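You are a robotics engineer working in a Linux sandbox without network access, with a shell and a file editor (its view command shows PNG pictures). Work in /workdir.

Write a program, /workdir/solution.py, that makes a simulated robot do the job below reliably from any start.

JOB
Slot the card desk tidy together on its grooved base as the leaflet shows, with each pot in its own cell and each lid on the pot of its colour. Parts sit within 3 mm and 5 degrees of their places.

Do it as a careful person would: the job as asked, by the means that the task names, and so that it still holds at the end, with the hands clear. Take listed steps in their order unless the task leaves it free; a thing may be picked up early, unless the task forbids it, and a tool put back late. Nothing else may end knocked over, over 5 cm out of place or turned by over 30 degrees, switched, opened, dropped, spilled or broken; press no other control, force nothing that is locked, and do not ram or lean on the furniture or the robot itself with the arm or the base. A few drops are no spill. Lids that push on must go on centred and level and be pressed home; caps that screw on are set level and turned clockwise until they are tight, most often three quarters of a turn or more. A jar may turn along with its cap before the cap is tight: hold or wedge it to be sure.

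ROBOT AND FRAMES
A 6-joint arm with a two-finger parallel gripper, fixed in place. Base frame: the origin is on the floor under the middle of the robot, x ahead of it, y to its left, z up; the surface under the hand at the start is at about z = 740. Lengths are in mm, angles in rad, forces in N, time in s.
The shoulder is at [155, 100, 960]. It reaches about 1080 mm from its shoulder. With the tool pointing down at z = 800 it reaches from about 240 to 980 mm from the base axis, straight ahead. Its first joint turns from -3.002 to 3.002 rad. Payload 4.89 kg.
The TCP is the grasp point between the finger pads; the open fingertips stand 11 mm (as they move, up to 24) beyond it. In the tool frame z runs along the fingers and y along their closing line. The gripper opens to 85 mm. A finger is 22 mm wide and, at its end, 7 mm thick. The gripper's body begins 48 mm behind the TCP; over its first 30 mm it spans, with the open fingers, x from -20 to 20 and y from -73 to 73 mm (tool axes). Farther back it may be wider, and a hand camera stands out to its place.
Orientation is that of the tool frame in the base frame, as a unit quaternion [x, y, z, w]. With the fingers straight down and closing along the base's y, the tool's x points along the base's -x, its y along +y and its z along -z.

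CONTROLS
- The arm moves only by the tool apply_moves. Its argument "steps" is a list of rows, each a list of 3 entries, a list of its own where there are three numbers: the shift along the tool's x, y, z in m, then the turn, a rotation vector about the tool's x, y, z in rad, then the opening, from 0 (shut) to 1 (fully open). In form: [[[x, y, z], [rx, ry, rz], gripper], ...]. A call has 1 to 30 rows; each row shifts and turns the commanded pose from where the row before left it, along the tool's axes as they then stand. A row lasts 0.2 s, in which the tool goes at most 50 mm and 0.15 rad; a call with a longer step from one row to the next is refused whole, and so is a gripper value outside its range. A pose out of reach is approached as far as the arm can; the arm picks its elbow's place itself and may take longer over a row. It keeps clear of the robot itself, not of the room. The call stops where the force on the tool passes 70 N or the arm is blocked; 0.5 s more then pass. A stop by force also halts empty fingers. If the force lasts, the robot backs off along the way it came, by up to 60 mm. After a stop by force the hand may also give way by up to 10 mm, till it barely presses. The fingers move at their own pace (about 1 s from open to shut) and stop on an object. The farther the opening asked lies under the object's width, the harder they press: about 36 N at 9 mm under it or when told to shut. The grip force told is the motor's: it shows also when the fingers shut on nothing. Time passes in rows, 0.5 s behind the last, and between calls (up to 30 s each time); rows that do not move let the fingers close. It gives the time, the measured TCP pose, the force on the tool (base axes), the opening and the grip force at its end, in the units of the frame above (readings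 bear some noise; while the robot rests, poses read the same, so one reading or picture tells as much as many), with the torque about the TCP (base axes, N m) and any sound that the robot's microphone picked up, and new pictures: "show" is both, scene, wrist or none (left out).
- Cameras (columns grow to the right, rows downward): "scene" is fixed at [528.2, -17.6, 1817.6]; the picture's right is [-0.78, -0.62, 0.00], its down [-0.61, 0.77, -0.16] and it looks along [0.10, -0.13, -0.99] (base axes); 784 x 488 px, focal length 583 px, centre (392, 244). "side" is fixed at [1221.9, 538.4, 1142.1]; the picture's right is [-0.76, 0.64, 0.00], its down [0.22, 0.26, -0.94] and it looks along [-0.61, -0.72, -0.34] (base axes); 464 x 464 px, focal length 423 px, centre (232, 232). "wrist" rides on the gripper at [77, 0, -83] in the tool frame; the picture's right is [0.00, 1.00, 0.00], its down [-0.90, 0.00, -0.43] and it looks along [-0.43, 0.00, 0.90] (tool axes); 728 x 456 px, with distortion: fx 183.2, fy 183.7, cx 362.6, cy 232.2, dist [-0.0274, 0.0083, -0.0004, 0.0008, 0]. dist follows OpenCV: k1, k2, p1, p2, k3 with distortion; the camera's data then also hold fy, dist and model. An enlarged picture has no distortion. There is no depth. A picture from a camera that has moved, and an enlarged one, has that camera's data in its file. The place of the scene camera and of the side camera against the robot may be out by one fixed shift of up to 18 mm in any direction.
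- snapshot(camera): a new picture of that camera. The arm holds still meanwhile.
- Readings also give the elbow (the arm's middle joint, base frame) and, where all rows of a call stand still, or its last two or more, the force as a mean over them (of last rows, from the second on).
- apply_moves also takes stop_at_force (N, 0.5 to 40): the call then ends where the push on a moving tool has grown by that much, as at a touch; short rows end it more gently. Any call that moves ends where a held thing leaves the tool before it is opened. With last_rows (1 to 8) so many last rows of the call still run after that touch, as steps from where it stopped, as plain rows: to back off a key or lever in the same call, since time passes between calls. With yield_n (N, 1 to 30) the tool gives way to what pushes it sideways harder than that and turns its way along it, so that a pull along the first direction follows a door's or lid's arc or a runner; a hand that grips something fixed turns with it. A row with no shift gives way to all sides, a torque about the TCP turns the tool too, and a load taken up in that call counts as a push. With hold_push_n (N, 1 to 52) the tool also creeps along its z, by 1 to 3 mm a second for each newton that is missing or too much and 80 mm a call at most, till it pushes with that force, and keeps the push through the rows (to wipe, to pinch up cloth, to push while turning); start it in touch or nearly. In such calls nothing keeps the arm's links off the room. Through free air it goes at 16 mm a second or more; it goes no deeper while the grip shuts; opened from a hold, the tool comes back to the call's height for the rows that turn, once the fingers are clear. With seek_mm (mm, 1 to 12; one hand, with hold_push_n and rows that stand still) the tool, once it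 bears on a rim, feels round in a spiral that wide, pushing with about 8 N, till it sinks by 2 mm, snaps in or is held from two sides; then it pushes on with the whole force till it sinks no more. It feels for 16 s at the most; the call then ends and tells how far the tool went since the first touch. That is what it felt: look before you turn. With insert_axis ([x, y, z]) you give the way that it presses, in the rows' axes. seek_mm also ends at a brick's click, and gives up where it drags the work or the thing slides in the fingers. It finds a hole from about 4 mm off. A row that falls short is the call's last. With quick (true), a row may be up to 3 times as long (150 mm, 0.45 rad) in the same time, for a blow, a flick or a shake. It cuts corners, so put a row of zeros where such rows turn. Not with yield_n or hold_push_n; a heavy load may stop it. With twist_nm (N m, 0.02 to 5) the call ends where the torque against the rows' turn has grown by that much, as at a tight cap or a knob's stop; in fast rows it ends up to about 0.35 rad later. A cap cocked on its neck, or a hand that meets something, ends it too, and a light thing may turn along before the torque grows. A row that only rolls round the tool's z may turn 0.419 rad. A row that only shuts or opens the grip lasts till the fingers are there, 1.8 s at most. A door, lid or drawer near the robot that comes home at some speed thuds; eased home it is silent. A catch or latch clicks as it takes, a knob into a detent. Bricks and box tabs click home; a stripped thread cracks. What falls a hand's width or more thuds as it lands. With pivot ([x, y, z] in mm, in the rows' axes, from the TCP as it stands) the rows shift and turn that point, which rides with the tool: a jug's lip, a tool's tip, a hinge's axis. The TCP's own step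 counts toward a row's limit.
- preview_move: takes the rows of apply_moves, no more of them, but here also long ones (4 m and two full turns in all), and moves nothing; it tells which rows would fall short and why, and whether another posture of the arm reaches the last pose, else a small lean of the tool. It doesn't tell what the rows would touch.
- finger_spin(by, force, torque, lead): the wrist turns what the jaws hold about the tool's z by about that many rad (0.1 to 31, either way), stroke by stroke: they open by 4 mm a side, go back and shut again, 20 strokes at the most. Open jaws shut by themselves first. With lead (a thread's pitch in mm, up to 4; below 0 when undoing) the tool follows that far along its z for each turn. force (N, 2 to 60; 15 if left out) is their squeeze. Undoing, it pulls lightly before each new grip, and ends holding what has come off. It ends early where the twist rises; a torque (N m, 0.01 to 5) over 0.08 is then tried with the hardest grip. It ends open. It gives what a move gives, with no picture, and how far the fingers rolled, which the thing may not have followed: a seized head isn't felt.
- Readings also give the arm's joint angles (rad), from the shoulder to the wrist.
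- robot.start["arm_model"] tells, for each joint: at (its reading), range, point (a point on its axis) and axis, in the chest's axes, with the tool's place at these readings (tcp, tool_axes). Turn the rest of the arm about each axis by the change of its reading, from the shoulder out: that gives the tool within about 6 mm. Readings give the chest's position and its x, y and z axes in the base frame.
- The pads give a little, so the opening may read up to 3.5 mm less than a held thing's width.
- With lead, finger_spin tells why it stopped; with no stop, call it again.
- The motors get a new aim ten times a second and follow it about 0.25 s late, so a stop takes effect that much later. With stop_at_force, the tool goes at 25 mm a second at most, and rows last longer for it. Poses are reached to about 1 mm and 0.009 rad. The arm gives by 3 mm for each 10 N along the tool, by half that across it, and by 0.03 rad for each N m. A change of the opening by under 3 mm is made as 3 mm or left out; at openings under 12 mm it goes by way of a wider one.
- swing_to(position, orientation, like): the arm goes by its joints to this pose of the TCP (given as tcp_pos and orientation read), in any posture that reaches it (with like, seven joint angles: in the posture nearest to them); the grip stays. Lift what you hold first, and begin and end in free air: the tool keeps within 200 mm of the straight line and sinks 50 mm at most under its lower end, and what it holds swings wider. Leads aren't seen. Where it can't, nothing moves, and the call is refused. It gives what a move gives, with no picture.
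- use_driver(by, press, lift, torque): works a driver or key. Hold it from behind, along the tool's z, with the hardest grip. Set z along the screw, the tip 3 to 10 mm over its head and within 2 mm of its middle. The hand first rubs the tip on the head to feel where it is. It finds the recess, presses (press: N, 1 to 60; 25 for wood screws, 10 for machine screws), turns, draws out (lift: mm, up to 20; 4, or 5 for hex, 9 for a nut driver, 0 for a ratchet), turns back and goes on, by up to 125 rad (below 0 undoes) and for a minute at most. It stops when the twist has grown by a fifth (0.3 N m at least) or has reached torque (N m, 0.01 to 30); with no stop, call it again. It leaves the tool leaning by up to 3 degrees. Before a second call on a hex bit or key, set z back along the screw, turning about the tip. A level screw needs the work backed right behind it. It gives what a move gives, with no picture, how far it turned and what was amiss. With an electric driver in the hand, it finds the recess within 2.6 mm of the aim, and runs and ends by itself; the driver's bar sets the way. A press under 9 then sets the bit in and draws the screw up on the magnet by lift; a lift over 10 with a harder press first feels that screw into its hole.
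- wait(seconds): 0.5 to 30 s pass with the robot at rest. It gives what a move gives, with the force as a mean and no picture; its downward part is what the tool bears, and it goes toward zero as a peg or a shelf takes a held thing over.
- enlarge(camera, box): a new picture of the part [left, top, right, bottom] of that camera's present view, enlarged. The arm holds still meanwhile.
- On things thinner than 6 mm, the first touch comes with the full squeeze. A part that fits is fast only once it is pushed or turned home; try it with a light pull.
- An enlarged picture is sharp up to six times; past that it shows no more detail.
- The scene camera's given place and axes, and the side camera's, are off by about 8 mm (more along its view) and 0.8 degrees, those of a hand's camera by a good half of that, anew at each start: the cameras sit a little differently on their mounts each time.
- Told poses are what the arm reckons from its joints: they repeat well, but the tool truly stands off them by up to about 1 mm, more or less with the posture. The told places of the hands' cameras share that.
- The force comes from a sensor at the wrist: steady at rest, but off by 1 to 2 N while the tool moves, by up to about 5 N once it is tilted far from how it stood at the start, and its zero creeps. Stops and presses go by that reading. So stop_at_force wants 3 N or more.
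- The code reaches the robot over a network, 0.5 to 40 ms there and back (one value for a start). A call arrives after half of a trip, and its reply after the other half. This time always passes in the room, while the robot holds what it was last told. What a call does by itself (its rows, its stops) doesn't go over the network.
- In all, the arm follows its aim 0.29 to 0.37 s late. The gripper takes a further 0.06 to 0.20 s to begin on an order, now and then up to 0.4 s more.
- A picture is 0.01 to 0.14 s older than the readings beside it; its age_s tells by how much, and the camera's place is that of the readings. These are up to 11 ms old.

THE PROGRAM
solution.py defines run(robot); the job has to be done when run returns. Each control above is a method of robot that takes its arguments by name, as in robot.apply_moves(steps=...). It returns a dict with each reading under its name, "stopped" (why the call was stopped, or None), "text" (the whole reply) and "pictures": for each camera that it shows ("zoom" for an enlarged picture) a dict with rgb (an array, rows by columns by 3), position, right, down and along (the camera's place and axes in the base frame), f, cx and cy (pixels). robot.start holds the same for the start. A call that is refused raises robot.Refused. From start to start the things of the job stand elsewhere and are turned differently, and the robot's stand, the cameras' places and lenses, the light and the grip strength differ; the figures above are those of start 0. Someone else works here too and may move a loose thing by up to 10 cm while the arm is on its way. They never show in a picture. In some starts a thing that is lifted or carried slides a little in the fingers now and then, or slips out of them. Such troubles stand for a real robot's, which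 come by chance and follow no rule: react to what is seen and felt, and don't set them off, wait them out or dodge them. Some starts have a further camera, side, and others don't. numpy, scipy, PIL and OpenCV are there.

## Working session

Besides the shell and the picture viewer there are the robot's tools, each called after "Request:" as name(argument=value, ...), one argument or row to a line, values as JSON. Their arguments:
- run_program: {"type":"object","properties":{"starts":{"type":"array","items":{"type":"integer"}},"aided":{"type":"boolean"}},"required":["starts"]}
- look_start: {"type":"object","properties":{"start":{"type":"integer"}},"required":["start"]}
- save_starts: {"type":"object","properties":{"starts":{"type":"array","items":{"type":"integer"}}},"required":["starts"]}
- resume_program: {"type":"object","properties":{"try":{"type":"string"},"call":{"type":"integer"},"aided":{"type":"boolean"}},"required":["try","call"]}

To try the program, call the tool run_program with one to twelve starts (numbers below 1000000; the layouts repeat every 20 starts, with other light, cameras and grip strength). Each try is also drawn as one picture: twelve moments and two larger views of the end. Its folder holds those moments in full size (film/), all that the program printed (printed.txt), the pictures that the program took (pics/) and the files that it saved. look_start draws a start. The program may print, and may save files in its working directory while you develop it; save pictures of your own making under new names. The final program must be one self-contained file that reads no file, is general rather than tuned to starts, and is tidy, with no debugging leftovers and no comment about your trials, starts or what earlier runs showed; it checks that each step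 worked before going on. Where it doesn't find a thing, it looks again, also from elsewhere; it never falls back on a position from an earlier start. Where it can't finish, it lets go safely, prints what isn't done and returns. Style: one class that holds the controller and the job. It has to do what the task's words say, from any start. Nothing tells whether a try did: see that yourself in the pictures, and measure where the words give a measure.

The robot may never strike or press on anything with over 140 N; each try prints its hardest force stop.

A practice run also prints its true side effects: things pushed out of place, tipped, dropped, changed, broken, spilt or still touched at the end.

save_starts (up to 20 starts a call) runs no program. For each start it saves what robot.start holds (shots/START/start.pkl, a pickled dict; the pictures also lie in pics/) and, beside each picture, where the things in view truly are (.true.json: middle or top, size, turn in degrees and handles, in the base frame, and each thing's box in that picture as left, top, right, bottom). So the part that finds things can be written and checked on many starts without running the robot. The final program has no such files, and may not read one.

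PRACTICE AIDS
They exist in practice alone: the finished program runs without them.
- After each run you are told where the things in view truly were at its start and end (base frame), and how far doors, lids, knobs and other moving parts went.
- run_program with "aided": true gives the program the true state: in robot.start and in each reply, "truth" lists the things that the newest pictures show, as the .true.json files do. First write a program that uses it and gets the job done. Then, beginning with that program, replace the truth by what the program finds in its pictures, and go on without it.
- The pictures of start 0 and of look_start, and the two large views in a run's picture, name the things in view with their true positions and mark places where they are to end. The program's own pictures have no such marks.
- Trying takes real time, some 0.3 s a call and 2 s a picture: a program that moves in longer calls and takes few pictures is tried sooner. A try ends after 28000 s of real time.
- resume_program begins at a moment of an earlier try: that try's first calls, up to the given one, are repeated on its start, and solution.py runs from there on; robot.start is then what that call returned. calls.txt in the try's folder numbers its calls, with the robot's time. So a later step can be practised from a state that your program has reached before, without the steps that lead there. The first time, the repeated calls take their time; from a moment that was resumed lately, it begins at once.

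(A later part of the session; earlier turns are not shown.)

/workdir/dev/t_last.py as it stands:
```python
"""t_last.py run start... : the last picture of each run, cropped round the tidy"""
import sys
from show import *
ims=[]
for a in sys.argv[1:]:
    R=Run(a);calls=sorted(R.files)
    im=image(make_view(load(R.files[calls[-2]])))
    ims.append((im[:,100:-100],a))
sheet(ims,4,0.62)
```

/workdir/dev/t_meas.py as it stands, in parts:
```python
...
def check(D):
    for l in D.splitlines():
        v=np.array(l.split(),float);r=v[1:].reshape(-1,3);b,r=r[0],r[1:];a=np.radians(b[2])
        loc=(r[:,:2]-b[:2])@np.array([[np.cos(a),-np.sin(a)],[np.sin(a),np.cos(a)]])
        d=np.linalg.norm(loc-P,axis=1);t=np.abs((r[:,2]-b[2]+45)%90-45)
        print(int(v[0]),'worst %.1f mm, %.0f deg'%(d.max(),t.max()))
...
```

View /workdir/pics/a.png

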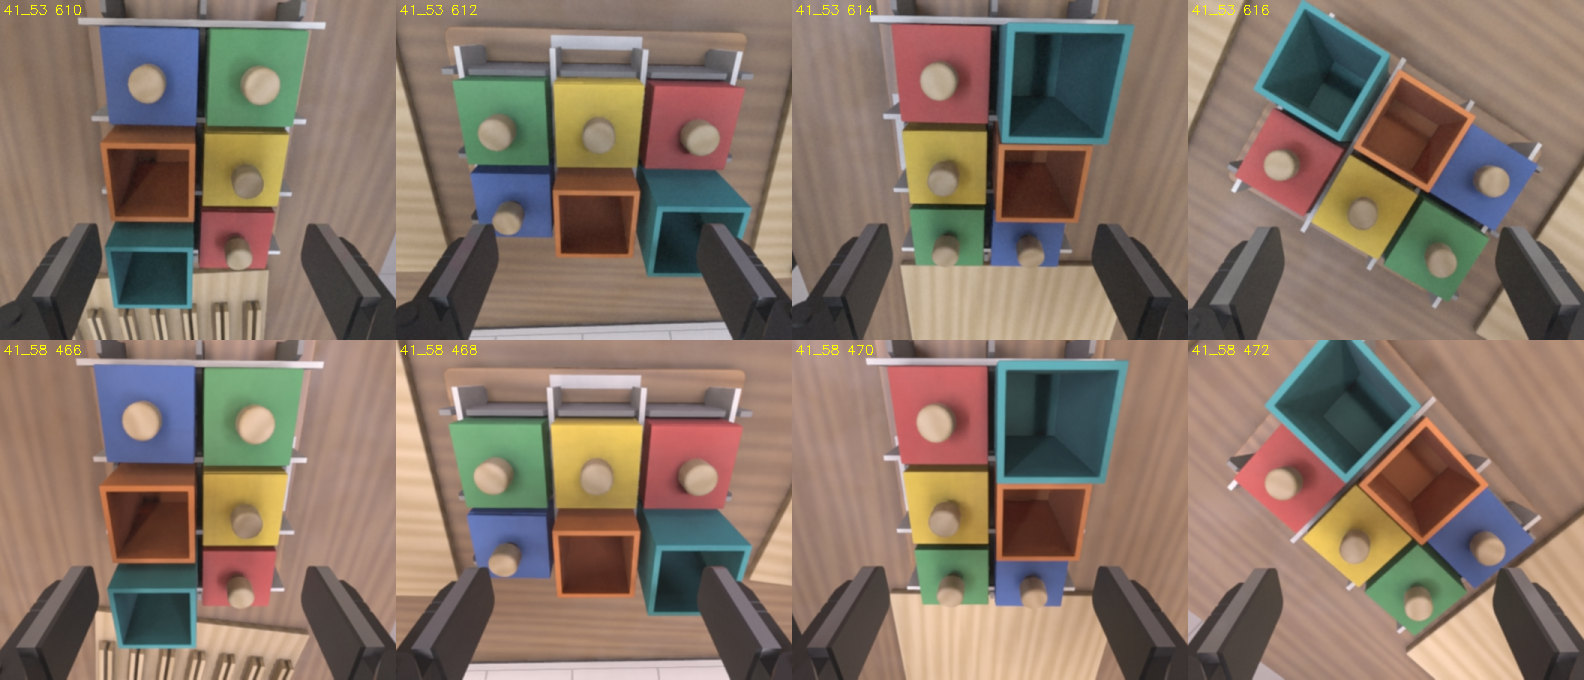

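View /workdir/runs/041_start48/film.png

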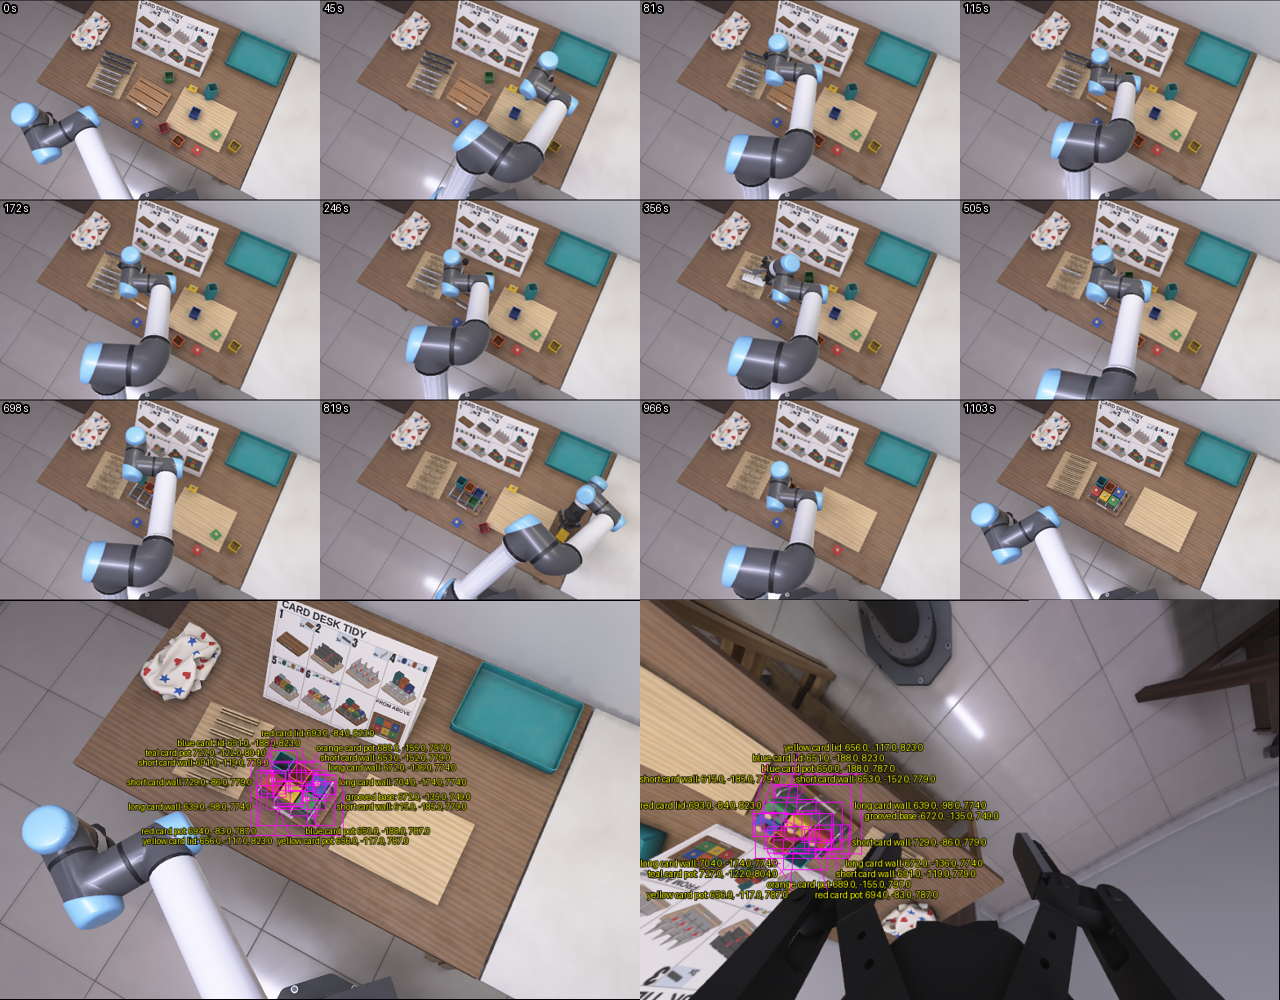

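Request:
run_program(
  starts=[60,61,62,63,64,65,96,117],
)

```text
start 60: the program ran to its end; ended at 799 s after 457 calls; force stops 0; side effects: none; picture: runs/042_start60/film.png
truly, at the start (base frame, mm): grooved base middle [794.0, -120.0, 749.0], turned -128.0 degrees; long card wall middle [989.0, 32.0, 775.0], turned -135.0 degrees; long card wall middle [1013.0, 8.0, 775.0], turned -135.0 degrees; long card wall middle [1037.0, -16.0, 775.0], turned -135.0 degrees; short card wall middle [893.0, 128.0, 770.0], turned -135.0 degrees; short card wall middle [917.0, 104.0, 770.0], turned -135.0 degrees; short card wall middle [941.0, 80.0, 770.0], turned -135.0 degrees; short card wall middle [965.0, 56.0, 770.0], turned -135.0 degrees; teal card pot middle [765.0, -357.0, 790.0], turned -61.0 degrees; orange card pot middle [533.0, -127.0, 779.0], turned -12.0 degrees; blue card pot middle [610.0, -299.0, 778.0], turned -134.0 degrees; blue card lid middle [734.0, -515.0, 753.0], turned 92.0 degrees; red card pot middle [396.0, -479.0, 769.0], turned -3.0 degrees; red card lid middle [347.0, -370.0, 753.0], turned 134.0 degrees; yellow card pot middle [650.0, -61.0, 769.0], turned -167.0 degrees; yellow card lid middle [469.0, -239.0, 757.0], turned -17.0 degrees
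truly, at the end (base frame, mm): grooved base middle [793.0, -121.0, 749.0], turned -128.0 degrees; long card wall middle [832.0, -152.0, 774.0], turned -128.0 degrees; long card wall middle [793.0, -121.0, 774.0], turned -128.0 degrees; long card wall middle [753.0, -90.0, 774.0], turned -128.0 degrees; short card wall middle [839.0, -62.0, 779.0], turned 142.0 degrees; short card wall middle [808.0, -102.0, 779.0], turned 142.0 degrees; short card wall middle [778.0, -141.0, 779.0], turned 142.0 degrees; short card wall middle [747.0, -181.0, 779.0], turned 142.0 degrees; teal card pot middle [843.0, -98.0, 804.0], turned 142.0 degrees; orange card pot middle [813.0, -137.0, 797.0], turned 143.0 degrees; blue card pot middle [782.0, -176.0, 787.0], turned 52.0 degrees; blue card lid middle [782.0, -176.0, 823.0], turned 52.0 degrees; red card pot middle [804.0, -66.0, 787.0], turned 142.0 degrees; red card lid middle [804.0, -65.0, 823.0], turned -128.0 degrees; yellow card pot middle [773.0, -105.0, 787.0], turned -128.0 degrees; yellow card lid middle [774.0, -105.0, 823.0], turned 52.0 degrees
yellow lid: it is not seen in its place
The desk tidy is complete.

start 61: the program ran to its end; ended at 873 s after 523 calls; force stops 0; side effects: none; picture: runs/042_start61/film.png
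truly, at the start (base frame, mm): grooved base middle [482.0, -495.0, 749.0], turned 176.0 degrees; long card wall middle [722.0, -527.0, 775.0], turned 180.0 degrees; long card wall middle [722.0, -561.0, 775.0], turned 180.0 degrees; long card wall middle [722.0, -595.0, 775.0], turned 180.0 degrees; short card wall middle [722.0, -391.0, 770.0], turned 180.0 degrees; short card wall middle [722.0, -425.0, 770.0], turned 180.0 degrees; short card wall middle [722.0, -459.0, 770.0], turned 180.0 degrees; short card wall middle [722.0, -493.0, 770.0], turned 180.0 degrees; teal card pot middle [392.0, -335.0, 786.0], turned -148.0 degrees; orange card pot middle [290.0, -381.0, 788.0], turned 78.0 degrees; blue card pot middle [220.0, -493.0, 778.0], turned -179.0 degrees; blue card lid middle [26.0, -367.0, 759.0], turned 118.0 degrees; red card pot middle [172.0, -689.0, 769.0], turned 61.0 degrees; red card lid middle [75.0, -563.0, 762.0], turned -121.0 degrees; yellow card pot middle [534.0, -354.0, 769.0], turned 28.0 degrees; yellow card lid middle [202.0, -300.0, 753.0], turned 122.0 degrees
truly, at the end (base frame, mm): grooved base middle [482.0, -494.0, 749.0], turned 176.0 degrees; long card wall middle [478.0, -545.0, 774.0], turned 176.0 degrees; long card wall middle [482.0, -495.0, 774.0], turned 176.0 degrees; long card wall middle [485.0, -445.0, 774.0], turned 176.0 degrees; short card wall middle [557.0, -500.0, 779.0], turned -94.0 degrees; short card wall middle [507.0, -497.0, 779.0], turned -94.0 degrees; short card wall middle [457.0, -493.0, 779.0], turned -94.0 degrees; short card wall middle [407.0, -490.0, 779.0], turned -94.0 degrees; teal card pot middle [531.0, -524.0, 804.0], turned -4.0 degrees; orange card pot middle [481.0, -520.0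, 797.0], turned 176.0 degrees; blue card pot middle [429.0, -516.0, 787.0], turned -95.0 degrees; blue card lid middle [430.0, -517.0, 823.0], turned -5.0 degrees; red card pot middle [533.0, -474.0, 787.0], turned -4.0 degrees; red card lid middle [533.0, -474.0, 823.0], turned 86.0 degrees; yellow card pot middle [484.0, -470.0, 787.0], turned 176.0 degrees; yellow card lid middle [484.0, -471.0, 823.0], turned -4.0 degrees
yellow pot: the fingers missed it
The desk tidy is complete.

start 62: the program ran to its end; ended at 881 s after 511 calls; force stops 0; side effects: none; picture: runs/042_start62/film.png
truly, at the start (base frame, mm): grooved base middle [746.0, -8.0, 749.0], turned -135.0 degrees; long card wall middle [949.0, 130.0, 775.0], turned -137.0 degrees; long card wall middle [973.0, 105.0, 775.0], turned -137.0 degrees; long card wall middle [996.0, 81.0, 775.0], turned -137.0 degrees; short card wall middle [857.0, 230.0, 770.0], turned -137.0 degrees; short card wall middle [880.0, 205.0, 770.0], turned -137.0 degrees; short card wall middle [903.0, 180.0, 770.0], turned -137.0 degrees; short card wall middle [926.0, 155.0, 770.0], turned -137.0 degrees; teal card pot middle [302.0, -232.0, 786.0], turned -41.0 degrees; orange card pot middle [806.0, -146.0, 779.0], turned 114.0 degrees; blue card pot middle [579.0, -190.0, 778.0], turned -136.0 degrees; blue card lid middle [708.0, 150.0, 753.0], turned -92.0 degrees; red card pot middle [409.0, -79.0, 769.0], turned 164.0 degrees; red card lid middle [626.0, -332.0, 758.0], turned -94.0 degrees; yellow card pot middle [578.0, 55.0, 769.0], turned -3.0 degrees; yellow card lid middle [692.0, -199.0, 762.0], turned -2.0 degrees
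truly, at the end (base frame, mm): grooved base middle [741.0, -9.0, 749.0], turned -134.0 degrees; long card wall middle [777.0, -44.0, 774.0], turned -134.0 degrees; long card wall middle [741.0, -9.0, 774.0], turned -134.0 degrees; long card wall middle [705.0, 26.0, 774.0], turned -134.0 degrees; short card wall middle [794.0, 45.0, 779.0], turned -44.0 degrees; short card wall middle [759.0, 9.0, 779.0], turned -44.0 degrees; short card wall middle [724.0, -27.0, 779.0], turned -44.0 degrees; short card wall middle [688.0, -63.0, 779.0], turned 136.0 degrees; teal card pot middle [794.0, 9.0, 804.0], turned 136.0 degrees; orange card pot middle [759.0, -26.0, 797.0], turned -134.0 degrees; blue card pot middle [725.0, -62.0, 787.0], turned 46.0 degrees; blue card lid middle [724.0, -62.0, 823.0], turned -134.0 degrees; red card pot middle [759.0, 43.0, 787.0], turned 46.0 degrees; red card lid middle [759.0, 43.0, 823.0], turned 136.0 degrees; yellow card pot middle [722.0, 9.0, 787.0], turned -45.0 degrees; yellow card lid middle [722.0, 8.0, 823.0], turned -45.0 degrees
orange pot: it is no longer where it was
The desk tidy is complete.

start 63: the program ran to its end; ended at 827 s after 459 calls; force stops 0; side effects: none; picture: runs/042_start63/film.png
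truly, at the start (base frame, mm): grooved base middle [643.0, -117.0, 749.0], turned -138.0 degrees; long card wall middle [841.0, 20.0, 775.0], turned -138.0 degrees; long card wall middle [863.0, -5.0, 775.0], turned -138.0 degrees; long card wall middle [886.0, -31.0, 775.0], turned -138.0 degrees; short card wall middle [750.0, 121.0, 770.0], turned -138.0 degrees; short card wall middle [773.0, 96.0, 770.0], turned -138.0 degrees; short card wall middle [795.0, 71.0, 770.0], turned -138.0 degrees; short card wall middle [818.0, 45.0, 770.0], turned -138.0 degrees; teal card pot middle [373.0, -325.0, 795.0], turned -19.0 degrees; orange card pot middle [708.0, -276.0, 779.0], turned -50.0 degrees; blue card pot middle [469.0, -299.0, 778.0], turned -134.0 degrees; blue card lid middle [480.0, -193.0, 762.0], turned 88.0 degrees; red card pot middle [346.0, -470.0, 775.0], turned 154.0 degrees; red card lid middle [576.0, 11.0, 753.0], turned 141.0 degrees; yellow card pot middle [588.0, -531.0, 769.0], turned -88.0 degrees; yellow card lid middle [342.0, -218.0, 754.0], turned -88.0 degrees
truly, at the end (base frame, mm): grooved base middle [641.0, -119.0, 749.0], turned -139.0 degrees; long card wall middle [673.0, -157.0, 774.0], turned -139.0 degrees; long card wall middle [641.0, -119.0, 774.0], turned -139.0 degrees; long card wall middle [608.0, -81.0, 774.0], turned -139.0 degrees; short card wall middle [697.0, -69.0, 779.0], turned -49.0 degrees; short card wall middle [660.0, -102.0, 779.0], turned -49.0 degrees; short card wall middle [622.0, -135.0, 779.0], turned 131.0 degrees; short card wall middle [584.0, -168.0, 779.0], turned 131.0 degrees; teal card pot middle [695.0, -104.0, 804.0], turned 131.0 degrees; orange card pot middle [658.0, -137.0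, 797.0], turned 130.0 degrees; blue card pot middle [619.0, -171.0, 787.0], turned -49.0 degrees; blue card lid middle [620.0, -171.0, 823.0], turned -49.0 degrees; red card pot middle [663.0, -68.0, 787.0], turned 41.0 degrees; red card lid middle [663.0, -68.0, 823.0], turned 41.0 degrees; yellow card pot middle [625.0, -100.0, 787.0], turned 131.0 degrees; yellow card lid middle [625.0, -99.0, 823.0], turned -139.0 degrees
The desk tidy is complete.

start 64: the program ran to its end; ended at 1726 s after 914 calls; force stops 0; side effects: none; picture: runs/042_start64/film.png
truly, at the start (base frame, mm): grooved base middle [455.0, 483.0, 749.0], turned -101.0 degrees; long card wall middle [527.0, 722.0, 775.0], turned -90.0 degrees; long card wall middle [561.0, 722.0, 775.0], turned -90.0 degrees; long card wall middle [595.0, 722.0, 775.0], turned -90.0 degrees; short card wall middle [391.0, 722.0, 770.0], turned -90.0 degrees; short card wall middle [425.0, 722.0, 770.0], turned -90.0 degrees; short card wall middle [459.0, 722.0, 770.0], turned -90.0 degrees; short card wall middle [493.0, 722.0, 770.0], turned -90.0 degrees; teal card pot middle [391.0, -36.0, 786.0], turned 36.0 degrees; orange card pot middle [644.0, 334.0, 783.0], turned 74.0 degrees; blue card pot middle [493.0, 220.0, 778.0], turned -89.0 degrees; blue card lid middle [459.0, 322.0, 762.0], turned -110.0 degrees; red card pot middle [501.0, -74.0, 769.0], turned -135.0 degrees; red card lid middle [566.0, 299.0, 762.0], turned -6.0 degrees; yellow card pot middle [300.0, 408.0, 769.0], turned 120.0 degrees; yellow card lid middle [507.0, 119.0, 762.0], turned 70.0 degrees
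truly, at the end (base frame, mm): grooved base middle [453.0, 480.0, 749.0], turned -102.0 degrees; long card wall middle [502.0, 470.0, 774.0], turned -102.0 degrees; long card wall middle [453.0, 480.0, 774.0], turned -101.0 degrees; long card wall middle [404.0, 490.0, 774.0], turned -101.0 degrees; short card wall middle [468.0, 553.0, 779.0], turned -11.0 degrees; short card wall middle [458.0, 504.0, 779.0], turned -11.0 degrees; short card wall middle [448.0, 456.0, 779.0], turned -11.0 degrees; short card wall middle [438.0, 406.0, 779.0], turned -11.0 degrees; teal card pot middle [487.0, 524.0, 804.0], turned -12.0 degrees; orange card pot middle [477.0, 475.0, 797.0], turned -101.0 degrees; blue card pot middle [468.0, 426.0, 787.0], turned -101.0 degrees; blue card lid middle [469.0, 427.0, 823.0], turned -102.0 degrees; red card pot middle [439.0, 533.0, 787.0], turned -11.0 degrees; red card lid middle [440.0, 533.0, 823.0], turned -101.0 degrees; yellow card pot middle [429.0, 484.0, 787.0], turned -11.0 degrees; yellow card lid middle [430.0, 484.0, 823.0], turned -11.0 degrees
short wall 1: it slipped out of the fingers
short wall 1: it offers no hold where it lay
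short wall 1: it offers no hold where it lay
short wall 1: it offers no hold where it lay
short wall 1: it needs another hold
short wall 1: it needs another hold
teal pot: it slipped out of the fingers
green pot: it is no longer where it was
blue lid: it is no longer where it was
blue lid: it does not go in
The desk tidy is complete.

start 65: the program ran to its end; ended at 857 s after 484 calls; force stops 0; side effects: none; picture: runs/042_start65/film.png
truly, at the start (base frame, mm): grooved base middle [730.0, -129.0, 749.0], turned -140.0 degrees; long card wall middle [962.0, 6.0, 775.0], turned -139.0 degrees; long card wall middle [984.0, -19.0, 775.0], turned -139.0 degrees; long card wall middle [1006.0, -45.0, 775.0], turned -139.0 degrees; short card wall middle [873.0, 109.0, 770.0], turned -139.0 degrees; short card wall middle [895.0, 84.0, 770.0], turned -139.0 degrees; short card wall middle [917.0, 58.0, 770.0], turned -139.0 degrees; short card wall middle [940.0, 32.0, 770.0], turned -139.0 degrees; teal card pot middle [320.0, -456.0, 786.0], turned 167.0 degrees; orange card pot middle [740.0, -521.0, 779.0], turned -80.0 degrees; blue card pot middle [575.0, -334.0, 778.0], turned -134.0 degrees; blue card lid middle [407.0, -430.0, 762.0], turned 71.0 degrees; red card pot middle [529.0, -535.0, 778.0], turned 133.0 degrees; red card lid middle [483.0, -185.0, 753.0], turned 76.0 degrees; yellow card pot middle [412.0, -251.0, 769.0], turned 60.0 degrees; yellow card lid middle [515.0, -438.0, 762.0], turned -57.0 degrees
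truly, at the end (base frame, mm): grooved base middle [728.0, -130.0, 749.0], turned -140.0 degrees; long card wall middle [760.0, -168.0, 774.0], turned -140.0 degrees; long card wall middle [728.0, -130.0, 774.0], turned -140.0 degrees; long card wall middle [696.0, -92.0, 774.0], turned -140.0 degrees; short card wall middle [785.0, -81.0, 779.0], turned -50.0 degrees; short card wall middle [747.0, -114.0, 779.0], turned -50.0 degrees; short card wall middle [709.0, -146.0, 779.0], turned 130.0 degrees; short card wall middle [670.0, -179.0, 779.0], turned 130.0 degrees; teal card pot middle [783.0, -116.0, 804.0], turned -50.0 degrees; orange card pot middle [744.0, -149.0, 797.0], turned 130.0 degrees; blue card pot middle [705.0, -182.0, 787.0], turned 40.0 degrees; blue card lid middle [705.0, -182.0, 823.0], turned -140.0 degrees; red card pot middle [751.0, -79.0, 787.0], turned 130.0 degrees; red card lid middle [751.0, -79.0, 823.0], turned -50.0 degrees; yellow card pot middle [713.0, -111.0, 787.0], turned -50.0 degrees; yellow card lid middle [712.0, -111.0, 823.0], turned -140.0 degrees
The desk tidy is complete.

start 96: the program ran to its end; ended at 1008 s after 529 calls; force stops 0; side effects: none; picture: runs/042_start96/film.png
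truly, at the start (base frame, mm): grooved base middle [672.0, -119.0, 749.0], turned -146.0 degrees; long card wall middle [887.0, 3.0, 775.0], turned -142.0 degrees; long card wall middle [908.0, -23.0, 775.0], turned -142.0 degrees; long card wall middle [929.0, -50.0, 775.0], turned -142.0 degrees; short card wall middle [802.0, 110.0, 770.0], turned -142.0 degrees; short card wall middle [824.0, 83.0, 770.0], turned -142.0 degrees; short card wall middle [845.0, 57.0, 770.0], turned -142.0 degrees; short card wall middle [866.0, 30.0, 770.0], turned -142.0 degrees; teal card pot middle [515.0, -594.0, 763.0], turned -65.0 degrees; orange card pot middle [826.0, -155.0, 779.0], turned -30.0 degrees; blue card pot middle [504.0, -334.0, 778.0], turned -134.0 degrees; blue card lid middle [225.0, -372.0, 753.0], turned -26.0 degrees; red card pot middle [574.0, -250.0, 778.0], turned 52.0 degrees; red card lid middle [415.0, -190.0, 753.0], turned 122.0 degrees; yellow card pot middle [627.0, -531.0, 769.0], turned -155.0 degrees; yellow card lid middle [540.0, -402.0, 762.0], turned -118.0 degrees
truly, at the end (base frame, mm): grooved base middle [672.0, -118.0, 749.0], turned -147.0 degrees; long card wall middle [700.0, -159.0, 774.0], turned -147.0 degrees; long card wall middle [672.0, -118.0, 774.0], turned -147.0 degrees; long card wall middle [645.0, -76.0, 774.0], turned -147.0 degrees; short card wall middle [735.0, -76.0, 779.0], turned -57.0 degrees; short card wall middle [693.0, -104.0, 779.0], turned -56.0 degrees; short card wall middle [652.0, -131.0, 779.0], turned -57.0 degrees; short card wall middle [610.0, -159.0, 779.0], turned -57.0 degrees; teal card pot middle [728.0, -111.0, 804.0], turned -146.0 degrees; orange card pot middle [686.0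, -139.0, 797.0], turned -146.0 degrees; blue card pot middle [644.0, -166.0, 787.0], turned -147.0 degrees; blue card lid middle [645.0, -165.0, 823.0], turned 123.0 degrees; red card pot middle [700.0, -70.0, 787.0], turned 33.0 degrees; red card lid middle [700.0, -69.0, 823.0], turned 33.0 degrees; yellow card pot middle [658.0, -97.0, 787.0], turned 123.0 degrees; yellow card lid middle [657.0, -97.0, 823.0], turned 123.0 degrees
teal pot: it needs another hold
The desk tidy is complete.

start 117: the program ran to its end; ended at 1094 s after 583 calls; force stops 0; side effects: none; picture: runs/042_start117/film.png
truly, at the start (base frame, mm): grooved base middle [720.0, -176.0, 749.0], turned -137.0 degrees; long card wall middle [939.0, -24.0, 775.0], turned -137.0 degrees; long card wall middle [962.0, -49.0, 775.0], turned -137.0 degrees; long card wall middle [986.0, -73.0, 775.0], turned -137.0 degrees; short card wall middle [845.0, 75.0, 770.0], turned -137.0 degrees; short card wall middle [869.0, 50.0, 770.0], turned -137.0 degrees; short card wall middle [892.0, 25.0, 770.0], turned -137.0 degrees; short card wall middle [916.0, 1.0, 770.0], turned -137.0 degrees; teal card pot middle [345.0, -320.0, 763.0], turned 42.0 degrees; orange card pot middle [483.0, -178.0, 779.0], turned -104.0 degrees; blue card pot middle [561.0, -384.0, 778.0], turned -135.0 degrees; blue card lid middle [375.0, -255.0, 753.0], turned 103.0 degrees; red card pot middle [326.0, -376.0, 769.0], turned -29.0 degrees; red card lid middle [358.0, -569.0, 753.0], turned -170.0 degrees; yellow card pot middle [905.0, -208.0, 769.0], turned -155.0 degrees; yellow card lid middle [634.0, -344.0, 762.0], turned -14.0 degrees
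truly, at the end (base frame, mm): grooved base middle [717.0, -177.0, 749.0], turned -137.0 degrees; long card wall middle [752.0, -214.0, 774.0], turned -137.0 degrees; long card wall middle [718.0, -177.0, 774.0], turned -137.0 degrees; long card wall middle [683.0, -141.0, 774.0], turned -137.0 degrees; short card wall middle [772.0, -126.0, 779.0], turned 133.0 degrees; short card wall middle [736.0, -160.0, 779.0], turned 133.0 degrees; short card wall middle [700.0, -194.0, 779.0], turned 133.0 degrees; short card wall middle [663.0, -229.0, 779.0], turned 133.0 degrees; teal card pot middle [772.0, -162.0, 804.0], turned -47.0 degrees; orange card pot middle [736.0, -196.0, 797.0], turned 43.0 degrees; blue card pot middle [698.0, -231.0, 787.0], turned -47.0 degrees; blue card lid middle [699.0, -231.0, 823.0], turned -47.0 degrees; red card pot middle [736.0, -125.0, 787.0], turned -47.0 degrees; red card lid middle [736.0, -124.0, 823.0], turned -47.0 degrees; yellow card pot middle [701.0, -159.0, 787.0], turned 44.0 degrees; yellow card lid middle [701.0, -159.0, 823.0], turned 43.0 degrees
teal pot: it needs another hold
yellow pot: it slipped out of the fingers
red pot: it slipped out of the fingers
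green lid: it is no longer where it was
The desk tidy is complete.
```

```bash
cd /workdir/dev; python3 - <<'E'
from t_meas import check
check('''60 793 -121 -128 832 -152 -128 793 -121 -128 753 -90 -128 839 -62 142 808 -102 142 778 -141 142 747 -181 142 843 -98 142 813 -137 143 782 -176 52 782 -176 52 804 -66 142 804 -65 -128 773 -105 -128 774 -105 52
61 482 -494 176 478 -545 176 482 -495 176 485 -445 176 557 -500 -94 507 -497 -94 457 -493 -94 407 -490 -94 531 -524 -4 481 -520 176 429 -516 -95 430 -517 -5 533 -474 -4 533 -474 86 484 -470 176 484 -471 -4
62 741 -9 -134 777 -44 -134 741 -9 -134 705 26 -134 794 45 -44 759 9 -44 724 -27 -44 688 -63 136 794 9 136 759 -26 -134 725 -62 46 724 -62 -134 759 43 46 759 43 136 722 9 -45 722 8 -45
63 641 -119 -139 673 -157 -139 641 -119 -139 608 -81 -139 697 -69 -49 660 -102 -49 622 -135 131 584 -168 131 695 -104 131 658 -137 130 619 -171 -49 620 -171 -49 663 -68 41 663 -68 41 625 -100 131 625 -99 -139
64 453 480 -102 502 470 -102 453 480 -101 404 490 -101 468 553 -11 458 504 -11 448 456 -11 438 406 -11 487 524 -12 477 475 -101 468 426 -101 469 427 -102 439 533 -11 440 533 -101 429 484 -11 430 484 -11
65 728 -130 -140 760 -168 -140 728 -130 -140 696 -92 -140 785 -81 -50 747 -114 -50 709 -146 130 670 -179 130 783 -116 -50 744 -149 130 705 -182 40 705 -182 -140 751 -79 130 751 -79 -50 713 -111 -50 712 -111 -140
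96 672 -118 -147 700 -159 -147 672 -118 -147 645 -76 -147 735 -76 -57 693 -104 -56 652 -131 -57 610 -159 -57 728 -111 -146 686 -139 -146 644 -166 -147 645 -165 123 700 -70 33 700 -69 33 658 -97 123 657 -97 123
117 717 -177 -137 752 -214 -137 718 -177 -137 683 -141 -137 772 -126 133 736 -160 133 700 -194 133 663 -229 133 772 -162 -47 736 -196 43 698 -231 -47 699 -231 -47 736 -125 -47 736 -124 -47 701 -159 44 701 -159 43''')
E
python3 t_last.py 42_60 42_61 42_62 42_63 42_64 42_65 42_96 42_117; cd ..; cmp solution.py runs/042_start117/solution.py && cmp solution.py runs/041_start46/solution.py && echo "same file"; cat runs/04[12]_*/printed.txt | sed 's/^.*: //' | sort | uniq -c | sort -rn; grep -l slipped runs/04[12]_*/printed.txt | wc -l
```

```text
60 worst 1.2 mm, 1 deg
61 worst 2.0 mm, 1 deg
62 worst 1.8 mm, 1 deg
63 worst 1.2 mm, 1 deg
64 worst 2.2 mm, 1 deg
65 worst 1.2 mm, 0 deg
96 worst 1.8 mm, 1 deg
117 worst 2.2 mm, 1 deg
same file
     20 The desk tidy is complete.
     10 it slipped out of the fingers
      6 it needs another hold
      4 it is not seen in its place
      4 it is no longer where it was
      3 the fingers missed it
      3 it offers no hold where it lay
      2 it has shifted
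      1 it does not go in
5
```

View /workdir/pics/a.png

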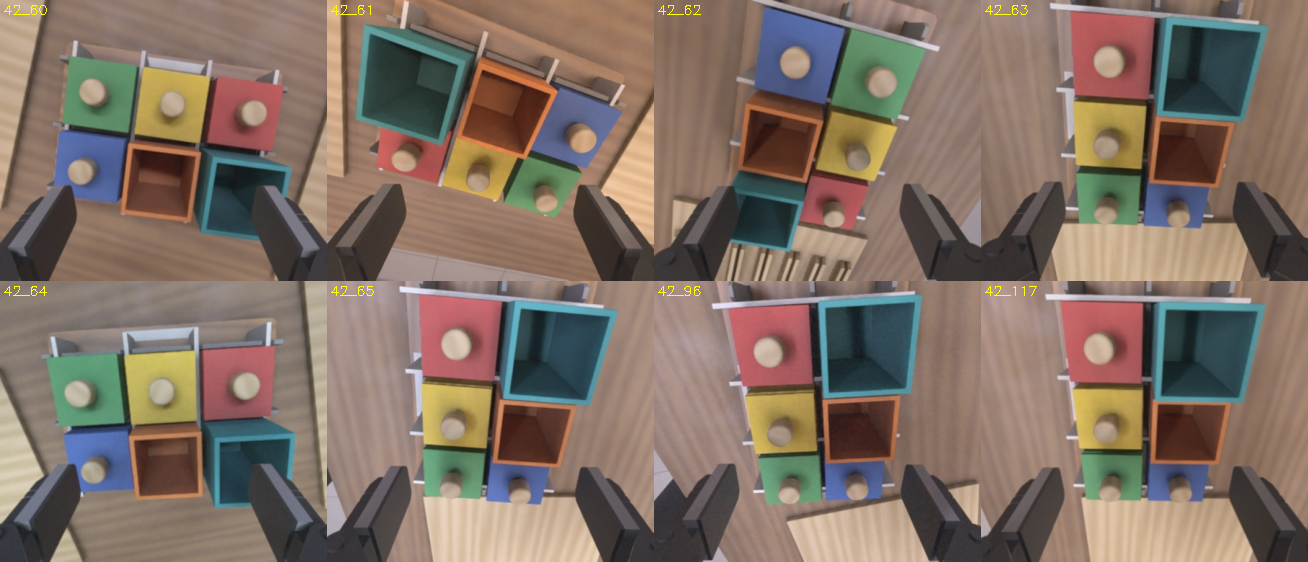

